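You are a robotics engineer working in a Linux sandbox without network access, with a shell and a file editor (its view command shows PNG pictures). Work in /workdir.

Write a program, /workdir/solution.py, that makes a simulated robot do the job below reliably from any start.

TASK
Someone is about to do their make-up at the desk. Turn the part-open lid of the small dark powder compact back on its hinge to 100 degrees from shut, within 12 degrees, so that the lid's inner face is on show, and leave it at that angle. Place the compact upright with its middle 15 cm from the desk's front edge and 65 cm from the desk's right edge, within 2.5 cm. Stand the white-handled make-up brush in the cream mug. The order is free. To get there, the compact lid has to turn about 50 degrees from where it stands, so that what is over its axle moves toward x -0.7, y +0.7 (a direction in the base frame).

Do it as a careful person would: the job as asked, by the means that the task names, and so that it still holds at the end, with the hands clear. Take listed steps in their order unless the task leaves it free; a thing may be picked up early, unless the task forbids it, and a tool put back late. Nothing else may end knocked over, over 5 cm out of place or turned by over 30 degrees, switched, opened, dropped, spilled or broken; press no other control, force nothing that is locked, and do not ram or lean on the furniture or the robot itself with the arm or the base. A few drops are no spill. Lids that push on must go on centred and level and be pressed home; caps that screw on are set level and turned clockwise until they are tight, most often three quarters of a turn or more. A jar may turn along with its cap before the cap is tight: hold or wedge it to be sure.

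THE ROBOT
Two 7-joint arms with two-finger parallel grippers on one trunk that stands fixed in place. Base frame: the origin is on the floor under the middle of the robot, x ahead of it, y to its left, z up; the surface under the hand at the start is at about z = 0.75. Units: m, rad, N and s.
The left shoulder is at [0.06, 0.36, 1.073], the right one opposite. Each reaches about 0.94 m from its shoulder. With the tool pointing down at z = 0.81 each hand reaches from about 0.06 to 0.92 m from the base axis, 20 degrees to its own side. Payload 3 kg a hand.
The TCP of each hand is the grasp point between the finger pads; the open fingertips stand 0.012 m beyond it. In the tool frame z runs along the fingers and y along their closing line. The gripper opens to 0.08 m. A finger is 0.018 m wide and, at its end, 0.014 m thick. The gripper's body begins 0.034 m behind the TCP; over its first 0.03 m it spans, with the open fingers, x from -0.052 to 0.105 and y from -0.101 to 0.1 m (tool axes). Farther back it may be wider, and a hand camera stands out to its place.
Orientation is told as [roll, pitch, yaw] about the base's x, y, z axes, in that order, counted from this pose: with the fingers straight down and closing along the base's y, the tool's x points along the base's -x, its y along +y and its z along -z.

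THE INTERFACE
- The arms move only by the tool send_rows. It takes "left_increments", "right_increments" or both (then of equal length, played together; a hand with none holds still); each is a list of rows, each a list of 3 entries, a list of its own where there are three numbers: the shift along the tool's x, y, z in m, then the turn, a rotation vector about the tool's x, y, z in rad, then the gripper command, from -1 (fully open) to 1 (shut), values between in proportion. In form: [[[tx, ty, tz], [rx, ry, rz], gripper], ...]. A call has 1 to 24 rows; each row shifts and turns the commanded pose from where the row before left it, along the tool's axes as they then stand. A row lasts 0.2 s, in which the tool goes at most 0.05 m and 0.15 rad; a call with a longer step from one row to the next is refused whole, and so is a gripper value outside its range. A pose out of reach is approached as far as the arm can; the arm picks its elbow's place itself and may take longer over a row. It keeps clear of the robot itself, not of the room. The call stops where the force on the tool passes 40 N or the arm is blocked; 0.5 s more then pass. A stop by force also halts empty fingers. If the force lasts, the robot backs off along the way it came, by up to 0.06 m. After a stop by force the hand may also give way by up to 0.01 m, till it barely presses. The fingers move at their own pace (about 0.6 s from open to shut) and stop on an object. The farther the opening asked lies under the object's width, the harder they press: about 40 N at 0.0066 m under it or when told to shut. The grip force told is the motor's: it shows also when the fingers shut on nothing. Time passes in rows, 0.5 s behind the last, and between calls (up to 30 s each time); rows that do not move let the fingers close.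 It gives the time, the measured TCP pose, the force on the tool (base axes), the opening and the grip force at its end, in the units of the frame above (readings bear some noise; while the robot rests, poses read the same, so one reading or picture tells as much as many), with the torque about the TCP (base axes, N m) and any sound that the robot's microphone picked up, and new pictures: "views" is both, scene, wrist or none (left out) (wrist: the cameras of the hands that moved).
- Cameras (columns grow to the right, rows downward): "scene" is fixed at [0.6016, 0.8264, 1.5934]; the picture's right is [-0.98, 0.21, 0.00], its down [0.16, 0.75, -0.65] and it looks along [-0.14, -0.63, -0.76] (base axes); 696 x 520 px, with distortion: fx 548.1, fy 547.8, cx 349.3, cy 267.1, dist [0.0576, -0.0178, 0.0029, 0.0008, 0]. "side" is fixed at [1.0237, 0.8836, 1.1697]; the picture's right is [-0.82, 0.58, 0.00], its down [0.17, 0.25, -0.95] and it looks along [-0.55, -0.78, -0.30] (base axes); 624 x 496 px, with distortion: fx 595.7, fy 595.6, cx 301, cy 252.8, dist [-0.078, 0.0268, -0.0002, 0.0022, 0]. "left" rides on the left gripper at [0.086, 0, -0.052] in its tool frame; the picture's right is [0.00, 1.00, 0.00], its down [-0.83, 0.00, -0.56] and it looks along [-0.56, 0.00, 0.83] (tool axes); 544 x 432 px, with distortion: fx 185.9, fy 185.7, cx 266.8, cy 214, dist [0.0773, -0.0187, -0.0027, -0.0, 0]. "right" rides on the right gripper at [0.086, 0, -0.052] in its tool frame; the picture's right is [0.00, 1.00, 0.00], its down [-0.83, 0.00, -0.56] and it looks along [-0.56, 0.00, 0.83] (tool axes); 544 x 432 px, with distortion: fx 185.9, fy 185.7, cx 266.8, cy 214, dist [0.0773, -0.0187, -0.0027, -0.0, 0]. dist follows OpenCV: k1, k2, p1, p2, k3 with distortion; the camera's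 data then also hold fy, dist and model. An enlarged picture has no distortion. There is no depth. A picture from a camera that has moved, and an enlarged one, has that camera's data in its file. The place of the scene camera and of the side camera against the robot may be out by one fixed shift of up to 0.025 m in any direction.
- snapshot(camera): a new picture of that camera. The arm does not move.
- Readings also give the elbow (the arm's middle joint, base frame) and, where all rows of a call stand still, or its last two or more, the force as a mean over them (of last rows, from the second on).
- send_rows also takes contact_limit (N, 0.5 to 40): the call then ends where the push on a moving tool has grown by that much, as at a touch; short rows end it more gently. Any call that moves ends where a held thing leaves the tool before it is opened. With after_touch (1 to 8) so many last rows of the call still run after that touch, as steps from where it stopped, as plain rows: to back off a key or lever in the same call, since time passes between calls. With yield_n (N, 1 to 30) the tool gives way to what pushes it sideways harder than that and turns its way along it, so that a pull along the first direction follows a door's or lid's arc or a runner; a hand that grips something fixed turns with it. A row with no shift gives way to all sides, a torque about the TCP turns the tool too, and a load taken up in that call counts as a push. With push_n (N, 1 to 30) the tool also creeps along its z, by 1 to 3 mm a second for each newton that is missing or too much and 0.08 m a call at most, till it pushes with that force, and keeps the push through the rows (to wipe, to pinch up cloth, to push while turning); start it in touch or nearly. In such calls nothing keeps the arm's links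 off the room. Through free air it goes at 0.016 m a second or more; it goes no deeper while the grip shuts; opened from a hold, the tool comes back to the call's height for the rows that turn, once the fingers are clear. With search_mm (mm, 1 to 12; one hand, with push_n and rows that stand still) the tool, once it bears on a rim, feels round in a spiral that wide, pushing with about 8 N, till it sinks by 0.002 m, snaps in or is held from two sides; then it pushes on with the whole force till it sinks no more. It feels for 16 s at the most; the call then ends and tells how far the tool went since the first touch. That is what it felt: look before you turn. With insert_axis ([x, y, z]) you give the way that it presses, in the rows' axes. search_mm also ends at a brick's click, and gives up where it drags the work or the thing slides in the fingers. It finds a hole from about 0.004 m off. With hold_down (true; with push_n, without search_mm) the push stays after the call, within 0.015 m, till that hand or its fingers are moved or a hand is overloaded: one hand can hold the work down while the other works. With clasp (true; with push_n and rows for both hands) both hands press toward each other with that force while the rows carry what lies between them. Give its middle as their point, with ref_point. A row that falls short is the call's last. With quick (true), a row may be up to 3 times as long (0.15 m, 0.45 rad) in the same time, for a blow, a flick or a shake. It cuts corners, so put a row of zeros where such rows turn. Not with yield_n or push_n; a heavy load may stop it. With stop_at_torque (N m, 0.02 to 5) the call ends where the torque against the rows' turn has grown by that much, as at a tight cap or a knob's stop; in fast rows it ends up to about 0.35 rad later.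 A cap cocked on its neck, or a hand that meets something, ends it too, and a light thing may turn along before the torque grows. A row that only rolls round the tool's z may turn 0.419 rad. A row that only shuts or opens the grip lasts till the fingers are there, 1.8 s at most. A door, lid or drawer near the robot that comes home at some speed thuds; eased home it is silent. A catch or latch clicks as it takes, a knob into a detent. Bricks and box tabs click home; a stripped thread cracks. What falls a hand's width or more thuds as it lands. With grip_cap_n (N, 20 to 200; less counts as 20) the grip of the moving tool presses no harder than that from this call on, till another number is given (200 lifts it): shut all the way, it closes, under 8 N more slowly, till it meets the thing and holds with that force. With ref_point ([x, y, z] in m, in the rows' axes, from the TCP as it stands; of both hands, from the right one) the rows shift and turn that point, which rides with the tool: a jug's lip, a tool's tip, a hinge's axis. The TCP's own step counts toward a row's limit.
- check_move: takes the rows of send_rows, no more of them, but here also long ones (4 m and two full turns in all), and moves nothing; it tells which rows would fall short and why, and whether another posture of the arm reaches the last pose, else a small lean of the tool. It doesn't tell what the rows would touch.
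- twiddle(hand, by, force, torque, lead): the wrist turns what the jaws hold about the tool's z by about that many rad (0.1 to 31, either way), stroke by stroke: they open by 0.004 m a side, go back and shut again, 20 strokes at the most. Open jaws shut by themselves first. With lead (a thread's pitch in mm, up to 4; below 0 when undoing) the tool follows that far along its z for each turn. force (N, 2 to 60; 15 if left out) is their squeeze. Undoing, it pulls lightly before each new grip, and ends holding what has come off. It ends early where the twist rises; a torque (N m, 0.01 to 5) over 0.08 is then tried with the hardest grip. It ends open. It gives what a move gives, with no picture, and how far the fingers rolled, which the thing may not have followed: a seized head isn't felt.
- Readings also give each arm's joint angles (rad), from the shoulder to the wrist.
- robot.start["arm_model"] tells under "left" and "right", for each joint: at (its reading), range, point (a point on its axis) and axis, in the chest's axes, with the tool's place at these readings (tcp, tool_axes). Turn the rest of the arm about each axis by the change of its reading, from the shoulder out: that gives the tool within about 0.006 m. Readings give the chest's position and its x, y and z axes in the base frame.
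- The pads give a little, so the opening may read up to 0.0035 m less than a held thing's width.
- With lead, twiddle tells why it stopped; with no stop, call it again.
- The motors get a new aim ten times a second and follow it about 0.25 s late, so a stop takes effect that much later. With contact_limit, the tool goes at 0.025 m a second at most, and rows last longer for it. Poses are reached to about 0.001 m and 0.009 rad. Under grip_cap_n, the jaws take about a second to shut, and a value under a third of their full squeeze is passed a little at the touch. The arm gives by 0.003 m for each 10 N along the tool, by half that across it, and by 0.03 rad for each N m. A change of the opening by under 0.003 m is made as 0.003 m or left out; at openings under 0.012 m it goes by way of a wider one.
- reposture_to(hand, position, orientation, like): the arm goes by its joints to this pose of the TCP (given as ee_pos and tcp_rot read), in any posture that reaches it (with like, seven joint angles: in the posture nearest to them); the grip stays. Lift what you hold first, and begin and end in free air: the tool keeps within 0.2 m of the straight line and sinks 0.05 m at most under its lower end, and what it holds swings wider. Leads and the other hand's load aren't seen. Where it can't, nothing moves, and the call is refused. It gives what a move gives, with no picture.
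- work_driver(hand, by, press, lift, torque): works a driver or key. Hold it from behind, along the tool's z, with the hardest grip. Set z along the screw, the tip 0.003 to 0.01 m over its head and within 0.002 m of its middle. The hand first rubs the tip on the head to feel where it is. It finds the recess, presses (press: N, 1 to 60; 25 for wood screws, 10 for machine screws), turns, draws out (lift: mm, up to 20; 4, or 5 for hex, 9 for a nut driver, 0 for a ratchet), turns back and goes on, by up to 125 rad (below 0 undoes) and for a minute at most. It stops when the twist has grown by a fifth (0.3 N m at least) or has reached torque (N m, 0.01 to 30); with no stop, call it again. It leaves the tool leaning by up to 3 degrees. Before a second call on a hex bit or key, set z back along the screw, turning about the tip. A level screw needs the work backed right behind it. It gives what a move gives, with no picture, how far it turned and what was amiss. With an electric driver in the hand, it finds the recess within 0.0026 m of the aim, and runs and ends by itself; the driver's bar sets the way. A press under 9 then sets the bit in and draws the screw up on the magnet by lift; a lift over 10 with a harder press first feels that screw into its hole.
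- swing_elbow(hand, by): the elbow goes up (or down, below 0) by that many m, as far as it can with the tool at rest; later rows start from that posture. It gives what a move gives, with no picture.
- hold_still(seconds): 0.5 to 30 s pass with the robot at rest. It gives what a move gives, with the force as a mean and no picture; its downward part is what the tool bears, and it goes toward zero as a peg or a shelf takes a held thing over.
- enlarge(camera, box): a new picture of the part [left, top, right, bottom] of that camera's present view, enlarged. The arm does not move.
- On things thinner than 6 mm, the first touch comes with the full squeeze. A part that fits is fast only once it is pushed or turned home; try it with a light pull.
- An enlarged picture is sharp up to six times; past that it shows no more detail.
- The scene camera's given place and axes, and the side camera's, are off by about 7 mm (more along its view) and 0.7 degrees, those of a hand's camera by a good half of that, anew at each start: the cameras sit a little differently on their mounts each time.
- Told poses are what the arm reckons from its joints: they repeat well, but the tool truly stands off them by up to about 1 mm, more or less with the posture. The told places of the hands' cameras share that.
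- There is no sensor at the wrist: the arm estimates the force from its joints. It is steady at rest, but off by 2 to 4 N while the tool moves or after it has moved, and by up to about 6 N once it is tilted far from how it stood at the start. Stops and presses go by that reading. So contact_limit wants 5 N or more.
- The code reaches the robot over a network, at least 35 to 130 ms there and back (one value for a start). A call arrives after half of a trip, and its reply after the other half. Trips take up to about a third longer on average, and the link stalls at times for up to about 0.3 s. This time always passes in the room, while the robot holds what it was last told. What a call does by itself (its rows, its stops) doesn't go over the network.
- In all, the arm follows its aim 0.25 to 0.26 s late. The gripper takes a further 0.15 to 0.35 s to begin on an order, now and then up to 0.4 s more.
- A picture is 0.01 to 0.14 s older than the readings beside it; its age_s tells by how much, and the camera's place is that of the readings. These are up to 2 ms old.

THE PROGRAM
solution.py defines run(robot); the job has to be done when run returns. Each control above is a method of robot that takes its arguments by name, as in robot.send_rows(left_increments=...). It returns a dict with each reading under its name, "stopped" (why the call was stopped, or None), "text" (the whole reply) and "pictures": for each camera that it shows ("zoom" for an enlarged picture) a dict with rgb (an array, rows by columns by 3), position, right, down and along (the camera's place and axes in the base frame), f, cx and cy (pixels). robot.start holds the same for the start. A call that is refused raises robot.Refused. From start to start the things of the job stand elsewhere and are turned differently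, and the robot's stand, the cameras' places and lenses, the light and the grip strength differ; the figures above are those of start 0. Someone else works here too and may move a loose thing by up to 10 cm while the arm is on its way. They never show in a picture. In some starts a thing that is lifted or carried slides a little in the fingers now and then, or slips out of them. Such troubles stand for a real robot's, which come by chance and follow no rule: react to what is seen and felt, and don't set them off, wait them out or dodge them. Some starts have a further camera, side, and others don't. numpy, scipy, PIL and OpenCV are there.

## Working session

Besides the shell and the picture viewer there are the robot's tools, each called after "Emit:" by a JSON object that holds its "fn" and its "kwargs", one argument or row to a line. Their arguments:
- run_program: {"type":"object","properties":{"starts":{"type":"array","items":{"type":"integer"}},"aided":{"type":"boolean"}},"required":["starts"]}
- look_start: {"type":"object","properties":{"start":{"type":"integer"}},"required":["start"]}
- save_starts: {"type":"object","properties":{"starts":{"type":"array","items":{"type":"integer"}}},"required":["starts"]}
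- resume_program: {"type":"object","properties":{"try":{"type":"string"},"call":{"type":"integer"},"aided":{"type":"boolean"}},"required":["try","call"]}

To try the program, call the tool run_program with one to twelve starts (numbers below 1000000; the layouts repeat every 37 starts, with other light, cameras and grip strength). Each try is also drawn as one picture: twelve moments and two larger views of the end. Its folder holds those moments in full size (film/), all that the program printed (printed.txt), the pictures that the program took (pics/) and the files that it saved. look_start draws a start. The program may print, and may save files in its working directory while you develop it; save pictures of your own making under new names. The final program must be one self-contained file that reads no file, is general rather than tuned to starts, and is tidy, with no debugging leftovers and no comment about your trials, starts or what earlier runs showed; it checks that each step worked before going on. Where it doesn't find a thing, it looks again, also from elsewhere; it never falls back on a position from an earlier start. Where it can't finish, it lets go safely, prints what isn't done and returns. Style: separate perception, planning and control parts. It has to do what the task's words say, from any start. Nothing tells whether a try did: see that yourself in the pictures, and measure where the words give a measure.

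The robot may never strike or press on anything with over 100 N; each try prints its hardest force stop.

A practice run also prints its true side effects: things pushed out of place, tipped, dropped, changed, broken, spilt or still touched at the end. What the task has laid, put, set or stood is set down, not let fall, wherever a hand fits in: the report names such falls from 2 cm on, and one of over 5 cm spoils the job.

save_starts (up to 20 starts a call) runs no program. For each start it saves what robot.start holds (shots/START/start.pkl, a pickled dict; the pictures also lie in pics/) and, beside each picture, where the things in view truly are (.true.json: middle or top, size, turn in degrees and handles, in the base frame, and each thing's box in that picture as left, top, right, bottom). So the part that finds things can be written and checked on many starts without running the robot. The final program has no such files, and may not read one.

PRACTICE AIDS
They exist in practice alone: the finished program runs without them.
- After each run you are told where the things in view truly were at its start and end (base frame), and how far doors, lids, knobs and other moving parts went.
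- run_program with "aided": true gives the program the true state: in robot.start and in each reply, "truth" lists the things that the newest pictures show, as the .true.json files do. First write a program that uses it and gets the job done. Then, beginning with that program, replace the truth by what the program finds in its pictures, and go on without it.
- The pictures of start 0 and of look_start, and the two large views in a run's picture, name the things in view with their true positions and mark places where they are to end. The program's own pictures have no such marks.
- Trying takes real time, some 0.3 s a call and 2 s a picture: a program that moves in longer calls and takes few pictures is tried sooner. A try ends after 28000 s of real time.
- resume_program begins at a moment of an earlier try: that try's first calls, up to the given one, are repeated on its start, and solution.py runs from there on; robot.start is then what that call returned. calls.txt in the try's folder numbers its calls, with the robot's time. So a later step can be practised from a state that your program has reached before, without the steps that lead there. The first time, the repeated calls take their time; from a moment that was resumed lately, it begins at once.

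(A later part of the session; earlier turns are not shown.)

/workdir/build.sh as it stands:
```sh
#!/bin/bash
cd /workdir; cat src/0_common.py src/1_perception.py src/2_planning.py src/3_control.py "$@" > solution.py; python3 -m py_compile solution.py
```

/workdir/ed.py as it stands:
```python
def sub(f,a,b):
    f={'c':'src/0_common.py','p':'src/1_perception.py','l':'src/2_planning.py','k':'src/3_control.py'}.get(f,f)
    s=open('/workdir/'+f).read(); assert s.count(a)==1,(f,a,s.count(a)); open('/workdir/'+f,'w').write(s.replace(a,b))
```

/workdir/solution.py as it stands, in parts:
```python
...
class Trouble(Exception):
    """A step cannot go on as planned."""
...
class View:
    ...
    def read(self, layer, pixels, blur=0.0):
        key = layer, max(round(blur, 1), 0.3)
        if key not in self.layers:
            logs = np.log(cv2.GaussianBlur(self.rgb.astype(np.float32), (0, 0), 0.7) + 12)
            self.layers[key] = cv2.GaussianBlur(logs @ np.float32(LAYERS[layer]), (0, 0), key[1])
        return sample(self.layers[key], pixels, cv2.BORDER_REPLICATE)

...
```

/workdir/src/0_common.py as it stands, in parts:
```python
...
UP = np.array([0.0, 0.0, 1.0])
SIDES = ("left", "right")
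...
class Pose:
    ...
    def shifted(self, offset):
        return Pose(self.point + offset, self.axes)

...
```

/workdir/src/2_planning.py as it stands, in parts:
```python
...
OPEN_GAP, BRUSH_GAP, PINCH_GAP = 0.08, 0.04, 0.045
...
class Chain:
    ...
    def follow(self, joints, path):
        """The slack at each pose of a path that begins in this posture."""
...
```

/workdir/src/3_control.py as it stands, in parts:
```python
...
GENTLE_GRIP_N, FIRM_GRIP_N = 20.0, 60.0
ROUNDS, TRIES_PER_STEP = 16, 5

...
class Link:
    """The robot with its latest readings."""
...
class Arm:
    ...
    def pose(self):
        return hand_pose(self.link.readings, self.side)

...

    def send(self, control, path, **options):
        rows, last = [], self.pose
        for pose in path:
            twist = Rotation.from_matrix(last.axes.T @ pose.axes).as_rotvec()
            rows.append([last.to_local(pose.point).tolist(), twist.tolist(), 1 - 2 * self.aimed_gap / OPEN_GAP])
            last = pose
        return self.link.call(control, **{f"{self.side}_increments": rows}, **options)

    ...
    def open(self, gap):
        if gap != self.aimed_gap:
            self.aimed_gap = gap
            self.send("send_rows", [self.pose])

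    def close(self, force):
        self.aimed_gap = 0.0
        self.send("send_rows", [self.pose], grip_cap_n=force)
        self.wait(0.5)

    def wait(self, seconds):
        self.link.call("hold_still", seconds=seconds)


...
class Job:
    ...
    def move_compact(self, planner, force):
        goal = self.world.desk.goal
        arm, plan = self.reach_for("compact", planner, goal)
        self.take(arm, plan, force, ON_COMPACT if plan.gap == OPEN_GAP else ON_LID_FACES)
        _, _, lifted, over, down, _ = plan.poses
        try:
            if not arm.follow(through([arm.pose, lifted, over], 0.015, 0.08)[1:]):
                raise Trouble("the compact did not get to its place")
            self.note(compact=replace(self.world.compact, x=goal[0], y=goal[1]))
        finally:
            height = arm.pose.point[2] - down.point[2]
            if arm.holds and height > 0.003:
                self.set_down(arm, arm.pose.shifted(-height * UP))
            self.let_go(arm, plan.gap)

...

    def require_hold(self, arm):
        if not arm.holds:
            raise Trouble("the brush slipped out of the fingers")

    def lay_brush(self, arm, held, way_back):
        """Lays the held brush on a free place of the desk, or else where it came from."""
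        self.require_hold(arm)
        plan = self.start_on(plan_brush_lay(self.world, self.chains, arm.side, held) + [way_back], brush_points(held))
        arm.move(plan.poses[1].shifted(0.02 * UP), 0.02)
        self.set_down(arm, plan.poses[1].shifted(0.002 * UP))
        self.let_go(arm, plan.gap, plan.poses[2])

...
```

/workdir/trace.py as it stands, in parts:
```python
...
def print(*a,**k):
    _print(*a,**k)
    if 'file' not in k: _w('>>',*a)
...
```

```bash
cd /workdir && sed -n 1,45p runs/031_start129/calls.txt | tr '\n' ';'; cat > step.py <<'EOF'

def run(robot):
    link=Link(robot)
    class A(Arm):
        def __init__(s,link,side): s.link,s.side,s.aimed_gap=link,side,0.0
    side=min(SIDES,key=lambda s:robot.start[f'{s}_ee_pos'][2]); arm=A(link,side)
    def shot(tag): R=link.readings; print(tag,'t',R['clock'],'gap',arm.gap,'grip',R[f'{side}_gripper_force'])
    shot('start')
    for cap in (60,200,20,200):
        arm.close(cap); shot(cap); arm.wait(2); shot('later')
    for cap in (200,60,40,20):
        arm.open(OPEN_GAP); arm.wait(.5); arm.close(cap); shot(f'anew {cap}'); arm.wait(2); shot('later')
EOF
./build.sh step.py
```

```text
1 0.2 s check_move;2 2.0 s send_rows;3 2.3 s check_move;4 4.1 s send_rows;5 4.2 s snapshot;6 4.4 s snapshot;7 7.1 s enlarge;8 7.4 s enlarge;9 7.9 s enlarge;10 8.5 s enlarge;11 9.0 s enlarge;12 9.8 s check_move;13 14.9 s send_rows;14 15.1 s check_move;15 19.8 s send_rows;16 19.9 s enlarge;17 20.1 s snapshot;18 21.4 s send_rows;19 21.8 s check_move;20 23.6 s send_rows;21 23.8 s snapshot;22 27.4 s send_rows;23 28.6 s send_rows;24 29.7 s hold_still;25 32.0 s send_rows;26 32.4 s check_move;27 38.0 s send_rows;28 39.7 s send_rows;29 39.9 s enlarge;30 45.7 s send_rows;31 46.9 s hold_still;32 47.0 s enlarge;33 47.4 s snapshot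;34 48.8 s send_rows;35 49.9 s hold_still;36 51.6 s send_rows;37 51.7 s snapshot;38 52.3 s check_move;39 57.8 s send_rows;40 60.4 s send_rows;41 61.7 s send_rows;42 62.0 s check_move;43 67.0 s send_rows;44 67.1 s snapshot;45 67.3 s snapshot;
```

Emit:
{"fn": "resume_program", "kwargs": {
  "try": "031_start129",
  "call": 112
}}

```text
start 129: the program ran to its end; ended at 211 s after 32 calls; force stops 0; side effects: compact is still touched; picture: runs/036_start129/film.png
truly, at the start (base frame, m): compact lid middle [0.72, -0.236, 0.791], turned to 49.9 degrees (shut 0.0, open 115.0); powder compact middle [0.708, -0.243, 0.757], turned -58.0 degrees; desk front top [0.62, -0.02, 0.75], turned -90.0 degrees; makeup brush middle [0.73, 0.006, 0.766], turned -79.0 degrees; mug middle [0.563, 0.281, 0.797], turned 50.0 degrees; bedside cabinet middle [1.148, -0.818, 0.25], turned -90.0 degrees
truly, at the end (base frame, m): compact lid middle [0.768, -0.198, 0.794], turned to 100.4 degrees (shut 0.0, open 115.0); powder compact middle [0.732, -0.216, 0.757], turned -64.0 degrees; desk front top [0.62, -0.02, 0.75], turned -90.0 degrees; makeup brush middle [0.564, 0.264, 0.834], turned 6.0 degrees; mug middle [0.563, 0.281, 0.797], turned 50.0 degrees; bedside cabinet middle [1.148, -0.818, 0.25], turned -90.0 degrees; right desk drawer middle [0.69, -0.303, 0.649], slid to 0.0 (shut 0.0, open 0.35); crumpled tissue middle [0.922, 0.019, 0.757], its own corners [[0.855, 0.032, 0.76], [0.908, -0.045, 0.758], [0.988, -0.001, 0.756], [0.953, 0.086, 0.755]], 74% lying open; leather pouch middle [1.053, -0.202, 0.789]; saline bottle middle [1.027, -0.365, 0.787], turned -90.0 degrees; pointed cap middle [1.027, -0.365, 0.841], turned -90.0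 degrees; cooling lotion bottle middle [1.033, -0.399, 0.788], turned -82.0 degrees; round cap middle [1.033, -0.399, 0.829], turned -82.0 degrees; USB plug middle [1.066, -0.054, 0.758], turned 82.0 degrees; travel spray bottle middle [1.095, -0.315, 0.789], turned -80.0 degrees; sprayer top middle [1.095, -0.315, 0.798], turned -80.0 degrees
truly, parts that move: compact lid turns from 0 (shut) to 115 (open) degrees: 49.9 at the start, 49.9 to 100.4 on the way, 100.4 at the end; right desk drawer slides from 0 (shut) to 350 (open) mm: 0 at the start, 0 to 0 on the way, 0 at the end
start t 160.2 gap 0.0615 grip 21.0
60 t 162.2 gap 0.0615 grip 20.6
later t 164.9 gap 0.0615 grip 21.0
200 t 166.9 gap 0.0615 grip 20.9
later t 169.5 gap 0.0615 grip 21.3
20 t 171.5 gap 0.0615 grip 20.7
later t 174.1 gap 0.0615 grip 21.1
200 t 176.1 gap 0.0615 grip 20.9
later t 178.7 gap 0.0615 grip 21.2
anew 200 t 184.3 gap 0.0615 grip 21.0
later t 186.9 gap 0.0615 grip 21.0
anew 60 t 192.4 gap 0.0615 grip 20.9
later t 195.1 gap 0.0615 grip 20.9
anew 40 t 200.1 gap 0.0615 grip 21.3
later t 202.8 gap 0.0615 grip 21.3
anew 20 t 208.0 gap 0.0615 grip 20.8
later t 210.6 gap 0.0615 grip 21.4
```

```bash
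cd /workdir && ./build.sh && cmp solution.py good_v2.py && echo restored
```

```text
restored
```

```bash
cd /workdir && cat > step.py <<'EOF'

def run(robot):
    link=Link(robot)
    class A(Arm):
        def __init__(s,link,side): s.link,s.side,s.aimed_gap=link,side,0.0
    side=min(SIDES,key=lambda s:robot.start[f'{s}_ee_pos'][2]); arm=A(link,side)
    def shot(tag): R=link.readings; print(tag,side,'t',R['clock'],'gap',arm.gap,'grip',R[f'{side}_gripper_force'])
    shot('start')
    for cap in (200,20,200):
        arm.follow([arm.pose.shifted(0.001*UP)],grip_cap_n=cap); arm.wait(2); shot(cap)
    print(link.readings['text'][-300:])
EOF
./build.sh step.py
```

```text
(no output)
```

Emit:
{"fn": "resume_program", "kwargs": {
  "try": "031_start129",
  "call": 24
}}

```text
start 129: the program ran to its end; ended at 40 s after 6 calls; force stops 0; side effects: makeup brush is still touched; picture: runs/037_start129/film.png
truly, at the start (base frame, m): compact lid middle [0.72, -0.236, 0.791], turned to 49.9 degrees (shut 0.0, open 115.0); powder compact middle [0.708, -0.243, 0.757], turned -58.0 degrees; desk front top [0.62, -0.02, 0.75], turned -90.0 degrees; makeup brush middle [0.73, 0.006, 0.766], turned -79.0 degrees; mug middle [0.563, 0.281, 0.797], turned 50.0 degrees; bedside cabinet middle [1.148, -0.818, 0.25], turned -90.0 degrees
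truly, at the end (base frame, m): compact lid middle [0.72, -0.236, 0.791], turned to 49.9 degrees (shut 0.0, open 115.0); powder compact middle [0.708, -0.243, 0.757], turned -58.0 degrees; desk front top [0.62, -0.02, 0.75], turned -90.0 degrees; makeup brush middle [0.73, 0.006, 0.768], turned -79.0 degrees; mug middle [0.563, 0.281, 0.797], turned 50.0 degrees; bedside cabinet middle [1.148, -0.818, 0.25], turned -90.0 degrees; crumpled tissue middle [0.922, 0.019, 0.757], its own corners [[0.855, 0.032, 0.76], [0.908, -0.045, 0.758], [0.988, -0.001, 0.756], [0.953, 0.086, 0.755]], 74% lying open; hair tie middle [0.985, 0.115, 0.752]; tissue middle [0.908, 0.23, 0.754], its own corners [[0.86, 0.329, 0.75], [0.829, 0.143, 0.754], [0.888, 0.212, 0.761], [0.997, 0.304, 0.751]], 85% lying open; right desk drawer middle [0.69, -0.303, 0.649], slid to 0.0 (shut 0.0, open 0.35); USB plug middle [1.066, -0.054, 0.758], turned 82.0 degrees; leather pouch middle [1.053, -0.202, 0.789]; sponge middle [0.58, 0.69, 0.766]; left desk drawer middle [0.69, 0.346, 0.649], slid to 0.0 (shut 0.0, open 0.35); USB lead middle [1.152, -0.083, 0.753]; laptop lid middle [1.129, 0.142, 0.773], turned to -0.0 degrees (shut 0.0, open 135.0)
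truly, parts that move: compact lid turns from 0 (shut) to 115 (open) degrees: 49.9 at the start, 49.9 to 49.9 on the way, 49.9 at the end; left desk drawer slides from 0 (shut) to 350 (open) mm: 0 at the start, 0 to 0 on the way, 0 at the end; right desk drawer slides from 0 (shut) to 350 (open) mm: 0 at the start, 0 to 0 on the way, 0 at the end; laptop lid turns from 0 (shut) to 135 (open) degrees: -0 at the start, -0 to -0 on the way, -0 at the end
start right t 29.7 gap 0.0191 grip 21.0
200 right t 33.3 gap 0.0191 grip 20.6
20 right t 36.8 gap 0.0191 grip 21.2
200 right t 40.2 gap 0.0191 grip 21.3
0.55]
right_moment: [-0.11, 0.17, -0.14]
right_finger_gap: 0.0191
right_gripper_force: 21.3
right_joint angles: [0.014, 1.126, 0.532, 1.3, -0.066, 0.742, -1.443]
right_elbow: [0.3749, -0.3141, 1.145]
chest position: [-0.0, -0.0, 1.0731]
chest axes: [[1.0, 0.0, 0.0], [0.0, 1.0, 0.0], [0.0, 0.0, 1.0]]
```

Emit:
{"fn": "resume_program", "kwargs": {
  "try": "031_start130",
  "call": 24
}}

```text
start 130: the program ran to its end; ended at 38 s after 6 calls; force stops 0; side effects: makeup brush is still touched; picture: runs/038_start130/film.png
truly, at the start (base frame, m): compact lid middle [0.64, 0.042, 0.791], turned to 49.9 degrees (shut 0.0, open 115.0); powder compact middle [0.632, 0.031, 0.757], turned -36.0 degrees; desk front top [0.57, -0.07, 0.75], turned -90.0 degrees; makeup brush middle [0.544, 0.201, 0.766], turned -98.0 degrees; mug middle [0.601, 0.348, 0.797], turned 3.0 degrees; bedside cabinet middle [1.098, -0.868, 0.25], turned -90.0 degrees; pocket tissue pack middle [0.818, 0.352, 0.761], turned 10.0 degrees
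truly, at the end (base frame, m): compact lid middle [0.64, 0.042, 0.791], turned to 49.9 degrees (shut 0.0, open 115.0); powder compact middle [0.632, 0.031, 0.757], turned -36.0 degrees; desk front top [0.57, -0.07, 0.75], turned -90.0 degrees; makeup brush middle [0.546, 0.201, 0.768], turned -97.0 degrees; mug middle [0.601, 0.348, 0.797], turned 3.0 degrees; left desk drawer middle [0.64, 0.296, 0.649], slid to 0.0 (shut 0.0, open 0.35); tissue middle [0.858, 0.179, 0.754], its own corners [[0.81, 0.279, 0.75], [0.779, 0.093, 0.754], [0.838, 0.162, 0.761], [0.947, 0.254, 0.751]], 85% lying open; pocket tissue pack middle [0.818, 0.352, 0.761], turned 10.0 degrees; sponge middle [0.53, 0.64, 0.766]; crumpled tissue middle [0.872, -0.031, 0.757], its own corners [[0.805, -0.018, 0.76], [0.858, -0.096, 0.758], [0.938, -0.051, 0.756], [0.903, 0.036, 0.755]], 74% lying open; travel pot lid middle [0.78, 0.6, 0.783], turned -90.0 degrees; hair tie middle [0.935, 0.065, 0.752]; small funnel middle [0.69, 0.74, 0.779], turned -90.0 degrees; travel pot middle [0.78, 0.6, 0.768], turned -90.0 degrees; travel pot lid middle [0.8, 0.67, 0.783], turned -90.0 degrees; travel pot middle [0.8, 0.67, 0.768], turned -90.0 degrees
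truly, parts that move: compact lid turns from 0 (shut) to 115 (open) degrees: 49.9 at the start, 49.9 to 49.9 on the way, 49.9 at the end; right desk drawer slides from 0 (shut) to 350 (open) mm: 0 at the start, 0 to 0 on the way, 0 at the end; hand soap pump slides from 0 (shut) to 13 (open) mm: -0 at the start, -0 to -0 on the way, -0 at the end; left desk drawer slides from 0 (shut) to 350 (open) mm: 0 at the start, 0 to 0 on the way, 0 at the end
start right t 27.9 gap 0.019 grip 24.3
200 right t 31.3 gap 0.019 grip 24.2
20 right t 34.6 gap 0.019 grip 24.0
200 right t 38.0 gap 0.019 grip 24.6
9]
right_moment: [-0.04, 0.43, 0.11]
right_finger_gap: 0.019
right_gripper_force: 24.6
right_joint angles: [0.375, 0.949, 0.461, 1.714, -0.223, 0.232, -0.632]
right_elbow: [0.326, -0.216, 1.197]
chest position: [0.0002, -0.0001, 1.0729]
chest axes: [[1.0, 0.0, 0.0], [0.0, 1.0, 0.0], [0.0, 0.0, 1.0]]
```

```bash
cd /workdir && ./build.sh && cmp solution.py good_v2.py && echo restored; sed -n 18,28p runs/031_start130/calls.txt
```

```text
restored
18 19.5 s snapshot
19 20.8 s send_rows
20 21.3 s check_move
21 23.1 s send_rows
22 23.2 s snapshot
23 26.7 s send_rows
24 27.9 s send_rows
25 29.0 s hold_still
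26 31.2 s send_rows
27 31.6 s check_move
28 37.0 s send_rows
```

```bash
cd /workdir && python3 - <<'EOF'
from ed import sub
sub('k','ROUNDS, TRIES_PER_STEP = 16, 5','ROUNDS, TRIES_PER_STEP = 30, 9')
sub('k','''    def require_hold(self, arm):
        if not arm.holds:
            raise Trouble("the brush slipped out of the fingers")

''','')
sub('k','''    def send(self, control, path, **options):''','''    def require_hold(self, name):
        if not self.holds:
            raise Trouble(f"the {name} slipped out of the fingers")

    def send(self, control, path, **options):''')
s=open('src/3_control.py').read().replace('self.require_hold(arm)','arm.require_hold("brush")'); open('src/3_control.py','w').write(s)
sub('k','''0.015, 0.08)[1:]):
                raise Trouble("the compact did not get''','''0.015, 0.08)[1:]):
                arm.require_hold("compact")
                raise Trouble("the compact did not get''')
EOF
./build.sh && diff good_v2.py solution.py; awk 'length>120{print FILENAME": "FNR}' solution.py
```

```text
1123c1123
< ROUNDS, TRIES_PER_STEP = 16, 5
---
> ROUNDS, TRIES_PER_STEP = 30, 9
1180a1181,1184
>     def require_hold(self, name):
>         if not self.holds:
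>             raise Trouble(f"the {name} slipped out of the fingers")
> 
1520a1525
>                 arm.require_hold("compact")
1545,1548d1549
<     def require_hold(self, arm):
<         if not arm.holds:
<             raise Trouble("the brush slipped out of the fingers")
< 
1551c1552
<         self.require_hold(arm)
---
>         arm.require_hold("brush")
1564c1565
<             self.require_hold(arm)
---
>             arm.require_hold("brush")
1573c1574
<             self.require_hold(arm)
---
>             arm.require_hold("brush")
1587c1588
<             self.require_hold(arm)
---
>             arm.require_hold("brush")
```

Emit:
{"fn": "run_program", "kwargs": {
  "starts": [136,137,138,139,140,141,142,143,144,145,146,147]
}}

```text
start 136: the program ran to its end; ended at 239 s after 157 calls; force stops 0; side effects: none; picture: runs/039_start136/film.png
truly, at the start (base frame, m): compact lid middle [0.692, -0.127, 0.791], turned to 49.9 degrees (shut 0.0, open 115.0); powder compact middle [0.68, -0.134, 0.757], turned -61.0 degrees; desk front top [0.62, -0.07, 0.75], turned -90.0 degrees; makeup brush middle [0.572, 0.081, 0.766], turned 141.0 degrees; mug middle [0.563, 0.313, 0.797], turned -157.0 degrees; bedside cabinet middle [1.148, -0.868, 0.25], turned -90.0 degrees; pocket tissue pack middle [0.868, 0.352, 0.761], turned 10.0 degrees; left desk drawer middle [0.69, 0.296, 0.649], slid to 0.0 (shut 0.0, open 0.35); tissue middle [0.908, 0.179, 0.754], its own corners [[0.86, 0.279, 0.75], [0.829, 0.093, 0.754], [0.888, 0.162, 0.761], [0.997, 0.254, 0.751]], 85% lying open
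truly, at the end (base frame, m): compact lid middle [0.678, -0.026, 0.794], turned to 102.7 degrees (shut 0.0, open 115.0); powder compact middle [0.642, -0.046, 0.757], turned -61.0 degrees; desk front top [0.62, -0.07, 0.75], turned -90.0 degrees; makeup brush middle [0.59, 0.325, 0.834], turned 22.0 degrees; mug middle [0.563, 0.313, 0.797], turned -157.0 degrees; bedside cabinet middle [1.148, -0.868, 0.25], turned -90.0 degrees; pocket tissue pack middle [0.868, 0.352, 0.761], turned 10.0 degrees; right desk drawer middle [0.69, -0.353, 0.649], slid to 0.0 (shut 0.0, open 0.35); left desk drawer middle [0.69, 0.296, 0.649], slid to 0.0 (shut 0.0, open 0.35); tissue middle [0.908, 0.179, 0.754], its own corners [[0.86, 0.279, 0.75], [0.829, 0.093, 0.754], [0.888, 0.162, 0.761], [0.997, 0.254, 0.751]], 85% lying open
truly, parts that move: compact lid turns from 0 (shut) to 115 (open) degrees: 49.9 at the start, 49 to 102.7 on the way, 102.7 at the end; left desk drawer slides from 0 (shut) to 350 (open) mm: 0 at the start, 0 to 0 on the way, 0 at the end; right desk drawer slides from 0 (shut) to 350 (open) mm: 0 at the start, 0 to 0 on the way, 0 at the end
stand_brush: done
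turn_lid: the compact is not where it was
turn_lid: there is no grasp on the compact
draw_compact: done
turn_lid: done
turn_lid: done
The job is done.

start 137: the program ran to its end; ended at 175 s after 115 calls; force stops 0; side effects: none; picture: runs/039_start137/film.png
truly, at the start (base frame, m): compact lid middle [0.687, -0.189, 0.791], turned to 49.9 degrees (shut 0.0, open 115.0); powder compact middle [0.701, -0.188, 0.757], turned 95.0 degrees; desk front top [0.67, -0.02, 0.75], turned -90.0 degrees; makeup brush middle [0.687, 0.135, 0.766], turned -134.0 degrees; mug middle [0.67, 0.328, 0.797], turned 31.0 degrees; bedside cabinet middle [1.198, -0.818, 0.25], turned -90.0 degrees
truly, at the end (base frame, m): compact lid middle [0.652, -0.009, 0.795], turned to 96.0 degrees (shut 0.0, open 115.0); powder compact middle [0.69, -0.005, 0.757], turned 96.0 degrees; desk front top [0.67, -0.02, 0.75], turned -90.0 degrees; makeup brush middle [0.667, 0.324, 0.834], turned 21.0 degrees; mug middle [0.67, 0.328, 0.797], turned 31.0 degrees; bedside cabinet middle [1.198, -0.818, 0.25], turned -90.0 degrees; pocket tissue pack middle [0.918, 0.402, 0.761], turned 10.0 degrees; right desk drawer middle [0.74, -0.303, 0.649], slid to 0.0 (shut 0.0, open 0.35); left desk drawer middle [0.74, 0.346, 0.649], slid to 0.0 (shut 0.0, open 0.35); tissue middle [0.958, 0.229, 0.754], its own corners [[0.91, 0.329, 0.75], [0.879, 0.143, 0.754], [0.938, 0.212, 0.761], [1.047, 0.304, 0.751]], 85% lying open
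truly, parts that move: compact lid turns from 0 (shut) to 115 (open) degrees: 49.9 at the start, 49.7 to 96.4 on the way, 96 at the end; right desk drawer slides from 0 (shut) to 350 (open) mm: 0 at the start, 0 to 0 on the way, 0 at the end; left desk drawer slides from 0 (shut) to 350 (open) mm: 0 at the start, 0 to 0 on the way, 0 at the end
stand_brush: done
turn_lid: done
carry_compact: done
The job is done.

start 138: the program ran to its end; ended at 223 s after 137 calls; force stops 0; side effects: none; picture: runs/039_start138/film.png
truly, at the start (base frame, m): compact lid middle [0.594, -0.313, 0.791], turned to 49.9 degrees (shut 0.0, open 115.0); powder compact middle [0.608, -0.315, 0.757], turned 84.0 degrees; desk front top [0.57, -0.07, 0.75], turned -90.0 degrees; makeup brush middle [0.589, 0.081, 0.766], turned 12.0 degrees; mug middle [0.535, 0.342, 0.797], turned 108.0 degrees; bedside cabinet middle [1.098, -0.868, 0.25], turned -90.0 degrees
truly, at the end (base frame, m): compact lid middle [0.548, -0.046, 0.795], turned to 99.7 degrees (shut 0.0, open 115.0); powder compact middle [0.588, -0.052, 0.757], turned 82.0 degrees; desk front top [0.57, -0.07, 0.75], turned -90.0 degrees; makeup brush middle [0.55, 0.336, 0.833], turned 25.0 degrees; mug middle [0.535, 0.342, 0.797], turned 108.0 degrees; bedside cabinet middle [1.098, -0.868, 0.25], turned -90.0 degrees; pocket tissue pack middle [0.818, 0.352, 0.761], turned 10.0 degrees; right desk drawer middle [0.64, -0.353, 0.649], slid to 0.0 (shut 0.0, open 0.35); left desk drawer middle [0.64, 0.296, 0.649], slid to 0.0 (shut 0.0, open 0.35); tissue middle [0.858, 0.18, 0.754], its own corners [[0.81, 0.279, 0.75], [0.779, 0.093, 0.754], [0.838, 0.162, 0.761], [0.947, 0.254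, 0.751]], 85% lying open
truly, parts that move: compact lid turns from 0 (shut) to 115 (open) degrees: 49.9 at the start, 49.3 to 99.7 on the way, 99.7 at the end; left desk drawer slides from 0 (shut) to 350 (open) mm: 0 at the start, 0 to 0 on the way, 0 at the end; right desk drawer slides from 0 (shut) to 350 (open) mm: 0 at the start, 0 to 0 on the way, 0 at the end; hand soap pump slides from 0 (shut) to 13 (open) mm: -0 at the start, -0 to -0 on the way, -0 at the end; sprayer button slides from 0 (shut) to 4 (open) mm: -0 at the start, -0 to -0 on the way, -0 at the end
stand_brush: done
turn_lid: done
carry_compact: the compact slipped out of the fingers
carry_compact: done
The job is done.

start 139: the program ran to its end; ended at 162 s after 108 calls; force stops 0; side effects: none; picture: runs/039_start139/film.png
truly, at the start (base frame, m): compact lid middle [0.72, -0.091, 0.791], turned to 49.9 degrees (shut 0.0, open 115.0); powder compact middle [0.707, -0.085, 0.757], turned -113.0 degrees; desk front top [0.62, -0.02, 0.75], turned -90.0 degrees; makeup brush middle [0.631, 0.136, 0.766], turned 24.0 degrees; mug middle [0.656, 0.457, 0.797], turned -144.0 degrees; bedside cabinet middle [1.148, -0.818, 0.25], turned -90.0 degrees
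truly, at the end (base frame, m): compact lid middle [0.674, -0.016, 0.795], turned to 99.0 degrees (shut 0.0, open 115.0); powder compact middle [0.638, -0.001, 0.757], turned -112.0 degrees; desk front top [0.62, -0.02, 0.75], turned -90.0 degrees; makeup brush middle [0.681, 0.475, 0.834], turned 20.0 degrees; mug middle [0.656, 0.457, 0.797], turned -144.0 degrees; bedside cabinet middle [1.148, -0.818, 0.25], turned -90.0 degrees; pocket tissue pack middle [0.868, 0.402, 0.761], turned 10.0 degrees; right desk drawer middle [0.69, -0.303, 0.649], slid to 0.0 (shut 0.0, open 0.35); tissue middle [0.908, 0.229, 0.754], its own corners [[0.86, 0.329, 0.75], [0.829, 0.143, 0.754], [0.888, 0.212, 0.761], [0.997, 0.304, 0.751]], 85% lying open; left desk drawer middle [0.69, 0.346, 0.649], slid to 0.0 (shut 0.0, open 0.35)
truly, parts that move: compact lid turns from 0 (shut) to 115 (open) degrees: 49.9 at the start, 49.7 to 99 on the way, 99 at the end; right desk drawer slides from 0 (shut) to 350 (open) mm: 0 at the start, 0 to 0 on the way, 0 at the end; left desk drawer slides from 0 (shut) to 350 (open) mm: 0 at the start, 0 to 0 on the way, 0 at the end; sprayer button slides from 0 (shut) to 4 (open) mm: -0 at the start, -0 to -0 on the way, -0 at the end; hand soap pump slides from 0 (shut) to 13 (open) mm: -0 at the start, -0 to -0 on the way, -0 at the end
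stand_brush: done
turn_lid: done
carry_compact: done
The job is done.

start 140: the program ran to its end; ended at 162 s after 105 calls; force stops 0; side effects: none; picture: runs/039_start140/film.png
truly, at the start (base frame, m): compact lid middle [0.653, -0.102, 0.791], turned to 49.9 degrees (shut 0.0, open 115.0); powder compact middle [0.667, -0.101, 0.757], turned 94.0 degrees; desk front top [0.57, -0.02, 0.75], turned -90.0 degrees; makeup brush middle [0.539, 0.137, 0.766], turned -140.0 degrees; mug middle [0.49, 0.304, 0.797], turned -4.0 degrees; bedside cabinet middle [1.098, -0.818, 0.25], turned -90.0 degrees
truly, at the end (base frame, m): compact lid middle [0.555, -0.007, 0.795], turned to 97.2 degrees (shut 0.0, open 115.0); powder compact middle [0.594, -0.005, 0.757], turned 93.0 degrees; desk front top [0.57, -0.02, 0.75], turned -90.0 degrees; makeup brush middle [0.485, 0.302, 0.834], turned 2.0 degrees; mug middle [0.49, 0.304, 0.797], turned -4.0 degrees; bedside cabinet middle [1.098, -0.818, 0.25], turned -90.0 degrees; pocket tissue pack middle [0.818, 0.402, 0.761], turned 10.0 degrees; right desk drawer middle [0.64, -0.303, 0.649], slid to 0.0 (shut 0.0, open 0.35); left desk drawer middle [0.64, 0.346, 0.649], slid to 0.0 (shut 0.0, open 0.35); tissue middle [0.858, 0.229, 0.754], its own corners [[0.81, 0.329, 0.75], [0.779, 0.143, 0.754], [0.838, 0.212, 0.761], [0.947, 0.304, 0.751]], 85% lying open
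truly, parts that move: compact lid turns from 0 (shut) to 115 (open) degrees: 49.9 at the start, 49.4 to 97.2 on the way, 97.2 at the end; hand soap pump slides from 0 (shut) to 13 (open) mm: -0 at the start, -0 to -0 on the way, -0 at the end; right desk drawer slides from 0 (shut) to 350 (open) mm: 0 at the start, 0 to 0 on the way, 0 at the end; left desk drawer slides from 0 (shut) to 350 (open) mm: 0 at the start, 0 to 0 on the way, 0 at the end
stand_brush: done
turn_lid: done
carry_compact: done
The job is done.

start 141: the program ran to its end; ended at 189 s after 112 calls; force stops 0; side effects: none; picture: runs/039_start141/film.png
truly, at the start (base frame, m): compact lid middle [0.753, -0.158, 0.791], turned to 49.9 degrees (shut 0.0, open 115.0); powder compact middle [0.764, -0.15, 0.757], turned 125.0 degrees; desk front top [0.67, -0.07, 0.75], turned -90.0 degrees; makeup brush middle [0.702, 0.182, 0.766], turned -142.0 degrees; mug middle [0.762, 0.396, 0.797], turned 19.0 degrees; bedside cabinet middle [1.198, -0.868, 0.25], turned -90.0 degrees
truly, at the end (base frame, m): compact lid middle [0.654, -0.071, 0.794], turned to 99.9 degrees (shut 0.0, open 115.0); powder compact middle [0.687, -0.048, 0.757], turned 126.0 degrees; desk front top [0.67, -0.07, 0.75], turned -90.0 degrees; makeup brush middle [0.757, 0.393, 0.834], turned 21.0 degrees; mug middle [0.762, 0.396, 0.797], turned 19.0 degrees; bedside cabinet middle [1.198, -0.868, 0.25], turned -90.0 degrees; pocket tissue pack middle [0.918, 0.352, 0.761], turned 10.0 degrees; right desk drawer middle [0.74, -0.353, 0.649], slid to 0.0 (shut 0.0, open 0.35); left desk drawer middle [0.74, 0.296, 0.649], slid to 0.0 (shut 0.0, open 0.35); tissue middle [0.958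, 0.179, 0.754], its own corners [[0.91, 0.279, 0.75], [0.879, 0.093, 0.754], [0.938, 0.162, 0.761], [1.047, 0.254, 0.751]], 85% lying open
truly, parts that move: compact lid turns from 0 (shut) to 115 (open) degrees: 49.9 at the start, 49.8 to 99.9 on the way, 99.9 at the end; right desk drawer slides from 0 (shut) to 350 (open) mm: 0 at the start, 0 to 0 on the way, 0 at the end; left desk drawer slides from 0 (shut) to 350 (open) mm: 0 at the start, 0 to 0 on the way, 0 at the end; sprayer button slides from 0 (shut) to 4 (open) mm: -0 at the start, -0 to -0 on the way, -0 at the end
stand_brush: done
turn_lid: done
carry_compact: done
The job is done.

start 142: the program ran to its end; ended at 418 s after 244 calls; force stops 0; side effects: none; picture: runs/039_start142/film.png
truly, at the start (base frame, m): compact lid middle [0.679, -0.07, 0.791], turned to 49.9 degrees (shut 0.0, open 115.0); powder compact middle [0.679, -0.056, 0.757], turned -178.0 degrees; desk front top [0.57, -0.12, 0.75], turned -90.0 degrees; makeup brush middle [0.567, 0.082, 0.766], turned 114.0 degrees; mug middle [0.488, 0.313, 0.797], turned 152.0 degrees; bedside cabinet middle [1.098, -0.918, 0.25], turned -90.0 degrees
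truly, at the end (base frame, m): compact lid middle [0.605, -0.133, 0.794], turned to 101.3 degrees (shut 0.0, open 115.0); powder compact middle [0.587, -0.097, 0.757], turned -153.0 degrees; desk front top [0.57, -0.12, 0.75], turned -90.0 degrees; makeup brush middle [0.506, 0.318, 0.834], turned 69.0 degrees; mug middle [0.488, 0.313, 0.797], turned 152.0 degrees; bedside cabinet middle [1.098, -0.918, 0.25], turned -90.0 degrees; pocket tissue pack middle [0.818, 0.302, 0.761], turned 10.0 degrees; left desk drawer middle [0.64, 0.246, 0.649], slid to 0.0 (shut 0.0, open 0.35); right desk drawer middle [0.64, -0.403, 0.649], slid to 0.0 (shut 0.0, open 0.35); sponge middle [0.53, 0.59, 0.766]
truly, parts that move: compact lid turns from 0 (shut) to 115 (open) degrees: 49.9 at the start, 49.9 to 109.2 on the way, 101.3 at the end; right desk drawer slides from 0 (shut) to 350 (open) mm: 0 at the start, 0 to 0 on the way, 0 at the end; left desk drawer slides from 0 (shut) to 350 (open) mm: 0 at the start, 0 to 0 on the way, 0 at the end; laptop lid turns from 0 (shut) to 135 (open) degrees: -0 at the start, -0 to -0 on the way, -0 at the end
stand_brush: done
turn_lid: done
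carry_compact: the compact is not where it was
turn_lid: the compact is not where it was
turn_lid: there is no grasp on the compact
draw_compact: the compact is not where it was
turn_lid: there is no grasp on the compact
draw_compact: the compact is not where it was
turn_lid: the fingers closed to 7 mm
turn_lid: done
carry_compact: done
The job is done.

start 143: the program ran to its end; ended at 229 s after 149 calls; force stops 0; side effects: none; picture: runs/039_start143/film.png
truly, at the start (base frame, m): compact lid middle [0.653, -0.236, 0.791], turned to 49.9 degrees (shut 0.0, open 115.0); powder compact middle [0.661, -0.225, 0.757], turned 143.0 degrees; desk front top [0.62, -0.12, 0.75], turned -90.0 degrees; makeup brush middle [0.511, 0.129, 0.766], turned 98.0 degrees; mug middle [0.659, 0.38, 0.797], turned 14.0 degrees; bedside cabinet middle [1.148, -0.918, 0.25], turned -90.0 degrees
truly, at the end (base frame, m): compact lid middle [0.629, -0.141, 0.794], turned to 100.6 degrees (shut 0.0, open 115.0); powder compact middle [0.637, -0.101, 0.757], turned 168.0 degrees; desk front top [0.62, -0.12, 0.75], turned -90.0 degrees; makeup brush middle [0.653, 0.382, 0.834], turned 21.0 degrees; mug middle [0.659, 0.38, 0.797], turned 14.0 degrees; bedside cabinet middle [1.148, -0.918, 0.25], turned -90.0 degrees; pocket tissue pack middle [0.868, 0.302, 0.761], turned 10.0 degrees; right desk drawer middle [0.69, -0.403, 0.649], slid to 0.0 (shut 0.0, open 0.35); sponge middle [0.58, 0.59, 0.766]
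truly, parts that move: compact lid turns from 0 (shut) to 115 (open) degrees: 49.9 at the start, 49.8 to 100.6 on the way, 100.6 at the end; left desk drawer slides from 0 (shut) to 350 (open) mm: 0 at the start, 0 to 0 on the way, 0 at the end; right desk drawer slides from 0 (shut) to 350 (open) mm: 0 at the start, 0 to 0 on the way, 0 at the end
stand_brush: done
turn_lid: done
carry_compact: the compact is not where it was
carry_compact: done
carry_compact: done
The job is done.

start 144: the program ran to its end; ended at 209 s after 143 calls; force stops 0; side effects: none; picture: runs/039_start144/film.png
truly, at the start (base frame, m): compact lid middle [0.734, -0.239, 0.791], turned to 49.9 degrees (shut 0.0, open 115.0); powder compact middle [0.737, -0.225, 0.757], turned 169.0 degrees; desk front top [0.67, -0.07, 0.75], turned -90.0 degrees; makeup brush middle [0.622, 0.199, 0.766], turned -119.0 degrees; mug middle [0.779, 0.12, 0.797], turned 89.0 degrees; bedside cabinet middle [1.198, -0.868, 0.25], turned -90.0 degrees
truly, at the end (base frame, m): compact lid middle [0.68, -0.085, 0.795], turned to 99.0 degrees (shut 0.0, open 115.0); powder compact middle [0.687, -0.047, 0.757], turned 169.0 degrees; desk front top [0.67, -0.07, 0.75], turned -90.0 degrees; makeup brush middle [0.788, 0.11, 0.834], turned 42.0 degrees; mug middle [0.779, 0.12, 0.797], turned 89.0 degrees; bedside cabinet middle [1.198, -0.868, 0.25], turned -90.0 degrees; pocket tissue pack middle [0.918, 0.352, 0.761], turned 10.0 degrees; right desk drawer middle [0.74, -0.353, 0.649], slid to 0.0 (shut 0.0, open 0.35); left desk drawer middle [0.74, 0.296, 0.649], slid to 0.0 (shut 0.0, open 0.35); tissue middle [0.958, 0.18, 0.754], its own corners [[0.91,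 0.279, 0.75], [0.879, 0.093, 0.754], [0.938, 0.162, 0.761], [1.047, 0.254, 0.751]], 85% lying open
truly, parts that move: compact lid turns from 0 (shut) to 115 (open) degrees: 49.9 at the start, 49.8 to 99.8 on the way, 99 at the end; left desk drawer slides from 0 (shut) to 350 (open) mm: 0 at the start, 0 to 0 on the way, 0 at the end; right desk drawer slides from 0 (shut) to 350 (open) mm: 0 at the start, 0 to 0 on the way, 0 at the end; laptop lid turns from 0 (shut) to 135 (open) degrees: -0 at the start, -0 to -0 on the way, -0 at the end; sprayer button slides from 0 (shut) to 4 (open) mm: -0 at the start, -0 to -0 on the way, -0 at the end; hand soap pump slides from 0 (shut) to 13 (open) mm: -0 at the start, -0 to -0 on the way, -0 at the end
stand_brush: done
turn_lid: the compact is not where it was
turn_lid: done
carry_compact: done
The job is done.

start 145: the program ran to its end; ended at 156 s after 107 calls; force stops 0; side effects: none; picture: runs/039_start145/film.png
truly, at the start (base frame, m): compact lid middle [0.694, -0.15, 0.791], turned to 49.9 degrees (shut 0.0, open 115.0); powder compact middle [0.68, -0.15, 0.757], turned -90.0 degrees; desk front top [0.62, -0.02, 0.75], turned -90.0 degrees; makeup brush middle [0.571, 0.105, 0.766], turned 144.0 degrees; mug middle [0.555, 0.353, 0.797], turned -40.0 degrees; bedside cabinet middle [1.148, -0.818, 0.25], turned -90.0 degrees
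truly, at the end (base frame, m): compact lid middle [0.676, 0.0, 0.795], turned to 95.0 degrees (shut 0.0, open 115.0); powder compact middle [0.639, 0.0, 0.757], turned -90.0 degrees; desk front top [0.62, -0.02, 0.75], turned -90.0 degrees; makeup brush middle [0.553, 0.368, 0.834], turned 22.0 degrees; mug middle [0.555, 0.353, 0.797], turned -40.0 degrees; bedside cabinet middle [1.148, -0.818, 0.25], turned -90.0 degrees; pocket tissue pack middle [0.868, 0.402, 0.761], turned 10.0 degrees; right desk drawer middle [0.69, -0.303, 0.649], slid to 0.0 (shut 0.0, open 0.35); tissue middle [0.908, 0.229, 0.754], its own corners [[0.86, 0.329, 0.75], [0.829, 0.143, 0.754], [0.888, 0.212, 0.761], [0.997, 0.304, 0.751]], 85% lying open
truly, parts that move: compact lid turns from 0 (shut) to 115 (open) degrees: 49.9 at the start, 49.8 to 95 on the way, 95 at the end; right desk drawer slides from 0 (shut) to 350 (open) mm: 0 at the start, 0 to 0 on the way, 0 at the end; left desk drawer slides from 0 (shut) to 350 (open) mm: 0 at the start, 0 to 0 on the way, 0 at the end; sprayer button slides from 0 (shut) to 4 (open) mm: -0 at the start, -0 to -0 on the way, -0 at the end
stand_brush: done
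turn_lid: done
carry_compact: done
The job is done.

start 146: the program ran to its end; ended at 187 s after 145 calls; force stops 0; side effects: none; picture: runs/039_start146/film.png
truly, at the start (base frame, m): compact lid middle [0.668, -0.144, 0.791], turned to 49.9 degrees (shut 0.0, open 115.0); powder compact middle [0.654, -0.142, 0.757], turned -98.0 degrees; desk front top [0.62, -0.07, 0.75], turned -90.0 degrees; makeup brush middle [0.732, 0.036, 0.766], turned 69.0 degrees; mug middle [0.566, 0.099, 0.797], turned 83.0 degrees; bedside cabinet middle [1.148, -0.868, 0.25], turned -90.0 degrees
truly, at the end (base frame, m): compact lid middle [0.661, -0.017, 0.795], turned to 98.6 degrees (shut 0.0, open 115.0); powder compact middle [0.64, -0.05, 0.757], turned -32.0 degrees; desk front top [0.62, -0.07, 0.75], turned -90.0 degrees; makeup brush middle [0.562, 0.093, 0.834], turned 109.0 degrees; mug middle [0.566, 0.099, 0.797], turned 83.0 degrees; bedside cabinet middle [1.148, -0.868, 0.25], turned -90.0 degrees; travel pot lid middle [0.83, 0.6, 0.783], turned -90.0 degrees; sponge middle [0.58, 0.64, 0.766]; travel pot middle [0.83, 0.6, 0.768], turned -90.0 degrees; pocket tissue pack middle [0.868, 0.352, 0.761], turned 10.0 degrees; travel pot lid middle [0.85, 0.67, 0.783], turned -90.0 degrees; travel pot middle [0.85, 0.67, 0.768], turned -90.0 degrees; small funnel middle [0.74, 0.74, 0.779], turned -90.0 degrees; crumpled tissue middle [0.922, -0.031, 0.757], its own corners [[0.855, -0.018, 0.76], [0.908, -0.095, 0.758], [0.988, -0.051, 0.756], [0.953, 0.036, 0.755]], 74% lying open; surface cleaner trigger middle [0.917, 0.796, 0.975], turned to -0.0 degrees (shut 0.0, open 20.0)
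truly, parts that move: compact lid turns from 0 (shut) to 115 (open) degrees: 49.9 at the start, 49.5 to 98.6 on the way, 98.6 at the end; left desk drawer slides from 0 (shut) to 350 (open) mm: 0 at the start, 0 to 0 on the way, 0 at the end; right desk drawer slides from 0 (shut) to 350 (open) mm: 0 at the start, 0 to 0 on the way, 0 at the end; laptop lid turns from 0 (shut) to 135 (open) degrees: -0 at the start, -0 to -0 on the way, -0 at the end; surface cleaner trigger turns from 0 (shut) to 20 (open) degrees: -0 at the start, -0 to -0 on the way, -0 at the end; sprayer button slides from 0 (shut) to 4 (open) mm: -0 at the start, -0 to -0 on the way, -0 at the end
stand_brush: done
turn_lid: done
carry_compact: done
The job is done.

start 147: the program ran to its end; ended at 186 s after 112 calls; force stops 0; side effects: none; picture: runs/039_start147/film.png
truly, at the start (base frame, m): compact lid middle [0.717, -0.002, 0.791], turned to 49.9 degrees (shut 0.0, open 115.0); powder compact middle [0.73, -0.005, 0.757], turned 75.0 degrees; desk front top [0.62, -0.07, 0.75], turned -90.0 degrees; makeup brush middle [0.517, -0.059, 0.766], turned 82.0 degrees; mug middle [0.652, 0.42, 0.797], turned 170.0 degrees
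truly, at the end (base frame, m): compact lid middle [0.601, -0.042, 0.794], turned to 100.8 degrees (shut 0.0, open 115.0); powder compact middle [0.64, -0.052, 0.757], turned 75.0 degrees; desk front top [0.62, -0.07, 0.75], turned -90.0 degrees; makeup brush middle [0.682, 0.42, 0.834], turned 21.0 degrees; mug middle [0.652, 0.42, 0.797], turned 170.0 degrees; bedside cabinet middle [1.148, -0.868, 0.25], turned -90.0 degrees; pocket tissue pack middle [0.868, 0.352, 0.761], turned 10.0 degrees; left desk drawer middle [0.69, 0.296, 0.649], slid to 0.0 (shut 0.0, open 0.35); right desk drawer middle [0.69, -0.353, 0.649], slid to 0.0 (shut 0.0, open 0.35); tissue middle [0.908, 0.179, 0.754], its own corners [[0.86, 0.279, 0.75], [0.829, 0.093, 0.754], [0.888, 0.162, 0.761], [0.997, 0.254, 0.751]], 85% lying open
truly, parts that move: compact lid turns from 0 (shut) to 115 (open) degrees: 49.9 at the start, 49.7 to 100.8 on the way, 100.8 at the end; right desk drawer slides from 0 (shut) to 350 (open) mm: 0 at the start, 0 to 0 on the way, 0 at the end; left desk drawer slides from 0 (shut) to 350 (open) mm: 0 at the start, 0 to 0 on the way, 0 at the end; laptop lid turns from 0 (shut) to 135 (open) degrees: -0 at the start, -0 to -0 on the way, -0 at the end
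stand_brush: done
turn_lid: done
carry_compact: there is no grasp on the compact
draw_compact: done
The job is done.
```

```bash
cd /workdir && cp solution.py good_v2.py; cat rp.py; sed -n 60,244p runs/039_start142/calls.txt | grep -v check_move | awk '{printf "%s:%s:%s ",$1,$2,substr($4,1,4)}'; ls runs/039_start142/pics | grep png | tr '\n' ' '
```

```text
from dev import *
import cv2
def P(run,name):
    f=f'/workdir/runs/{run}/pics/{name}'
    d=json.load(open(f+'.json')); d['rgb']=cv2.imread(f+'.png')[...,::-1].copy(); return d
def draw(v,shape,values,col=(0,255,0),im=None):
    im=v.rgb.copy() if im is None else im
    o=S.Outline(v,shape,values,0.002); c,seen=o.contrasts(o.points(values),0.002); f=seen&(c>0.5)
    for p,ok,s in zip(v.project(o.points(values)),f,seen):
        cv2.circle(im,(int(p[0]*16),int(p[1]*16)),24,col if ok else (255,0,0) if s else (0,0,255),-1,cv2.LINE_AA,4)
    return im
def vals(c): return np.array([c.x,c.y,c.heading,c.lid])
def pics_at(run,calls):
    """pictures of the given call numbers (calls.txt numbering)"""
    rows=[l.split() for l in open(f'/workdir/runs/{run}/calls.txt')]
    shots=[int(r[0]) for r in rows if len(r)>3 and r[3] in('snapshot','enlarge')]
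    files=sorted((f[:-4] for f in os.listdir(f'/workdir/runs/{run}/pics') if f.endswith('.png') and not f.startswith('000')),key=lambda n:int(n.split('_')[0]))
    assert len(shots)==len(files),(len(shots),len(files))
    m=dict(zip(shots,files)); return [P(run,m[c]) for c in calls]
def show(items,cols=4,scale=0.8):
    from lg import sheet
    ims=[];lab=[]
    for run,calls in items:
        for c,p in zip(calls,pics_at(run,calls)): ims.append(p['rgb']); lab.append(f'{run} {c}')
    sheet(ims,'s',cols=cols,scale=scale,labels=lab)
60:84.9:snap 61:87.3:send 62:88.4:hold 63:92.1:send 64:93.3:send 65:94.5:hold 66:96.1:send 68:101.8:send 69:102.9:send 71:108.6:send 72:108.7:snap 73:108.8:snap 74:109.0:enla 75:109.4:enla 76:110.3:enla 78:120.7:send 80:125.4:send 81:125.6:enla 82:126.3:snap 84:129.0:send 85:129.1:snap 87:134.2:send 89:139.7:send 90:139.8:snap 91:140.0:snap 92:140.1:enla 93:140.5:enla 94:141.3:enla 95:145.5:enla 96:149.6:enla 97:153.8:enla 99:163.9:send 101:166.9:send 102:167.0:enla 104:174.2:send 106:179.9:send 107:180.0:snap 108:180.1:snap 109:180.3:enla 110:180.6:enla 111:181.5:enla 112:185.4:enla 114:196.0:send 116:199.5:send 117:199.6:enla 119:205.7:send 121:208.6:send 122:208.7:enla 123:212.3:snap 125:214.3:send 126:214.4:snap 128:217.8:send 130:223.4:send 131:223.5:snap 132:223.6:snap 133:223.7:enla 134:224.1:enla 135:224.8:enla 136:228.7:enla 138:239.0:send 140:241.7:send 141:241.9:enla 143:247.7:send 145:249.8:send 146:249.9:enla 147:253.4:snap 149:255.4:send 150:255.5:snap 151:259.2:send 152:259.3:snap 153:260.9:send 155:264.2:send 157:269.7:send 158:269.8:snap 159:269.9:snap 160:270.1:enla 161:270.4:enla 162:271.2:enla 163:274.7:enla 165:284.5:send 167:290.3:send 168:291.7:send 169:291.8:enla 170:295.6:snap 172:299.2:send 173:299.3:snap 174:302.8:send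 175:302.9:snap 176:308.1:send 177:309.2:hold 178:310.9:send 179:312.0:hold 180:313.6:send 182:319.4:send 183:322.2:send 185:327.9:send 186:328.0:snap 187:328.1:snap 188:328.3:enla 189:328.6:enla 190:329.5:enla 192:339.1:send 194:343.1:send 195:343.4:enla 196:344.1:snap 198:346.0:send 199:346.1:snap 200:349.7:send 201:349.9:snap 202:352.0:send 203:353.1:hold 204:356.7:send 205:358.0:send 206:359.1:hold 207:360.7:send 209:365.1:send 211:370.8:send 212:370.9:snap 213:371.1:snap 214:371.2:enla 215:371.5:enla 216:372.2:enla 218:381.8:send 220:387.3:send 221:387.4:enla 222:388.2:snap 224:390.6:send 225:390.7:snap 226:394.0:send 227:394.1:snap 228:396.0:send 229:397.1:hold 230:398.4:send 231:400.0:send 232:401.2:hold 233:402.5:send 234:403.6:hold 235:405.2:send 237:410.9:send 239:416.4:send 240:416.6:snap 241:416.7:snap 242:416.9:enla 243:417.2:enla 244:418.0:enla 000_left.png 000_right.png 000_scene.png 000_side.png 005_left.png 006_right.png 007_zoom.png 009_zoom.png 010_zoom.png 011_zoom.png 012_zoom.png 013_zoom.png 019_zoom.png 020_left.png 025_left.png 037_zoom.png 041_zoom.png 042_left.png 047_left.png 055_left.png 056_right.png 057_zoom.png 058_zoom.png 059_zoom.png 065_zoom.png 066_right.png 070_right.png 073_right.png 088_left.png 089_right.png 090_zoom.png 091_zoom.png 092_zoom.png 099_zoom.png 100_right.png 103_right.png 109_left.png 110_right.png 111_zoom.png 112_zoom.png 113_zoom.png 115_zoom.png 116_zoom.png 118_zoom.png 125_zoom.png 131_left.png 132_right.png 133_zoom.png 134_zoom.png 135_zoom.png 136_zoom.png 142_zoom.png 148_zoom.png 149_right.png 152_right.png 158_left.png 159_right.png 160_zoom.png 161_zoom.png 162_zoom.png 163_zoom.png 169_zoom.png 175_zoom.png 176_right.png 179_right.png 182_right.png 188_left.png 189_right.png 190_zoom.png 191_zoom.png 192_zoom.png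 193_zoom.png 201_zoom.png 202_left.png 205_left.png 207_left.png 220_left.png 221_right.png 222_zoom.png 223_zoom.png 224_zoom.png 229_zoom.png 230_right.png 234_right.png 236_right.png 248_left.png 249_right.png 250_zoom.png 251_zoom.png 252_zoom.png 258_zoom.png 259_right.png 262_right.png 264_right.png 278_left.png 279_right.png 280_zoom.png 281_zoom.png 282_zoom.png 
```

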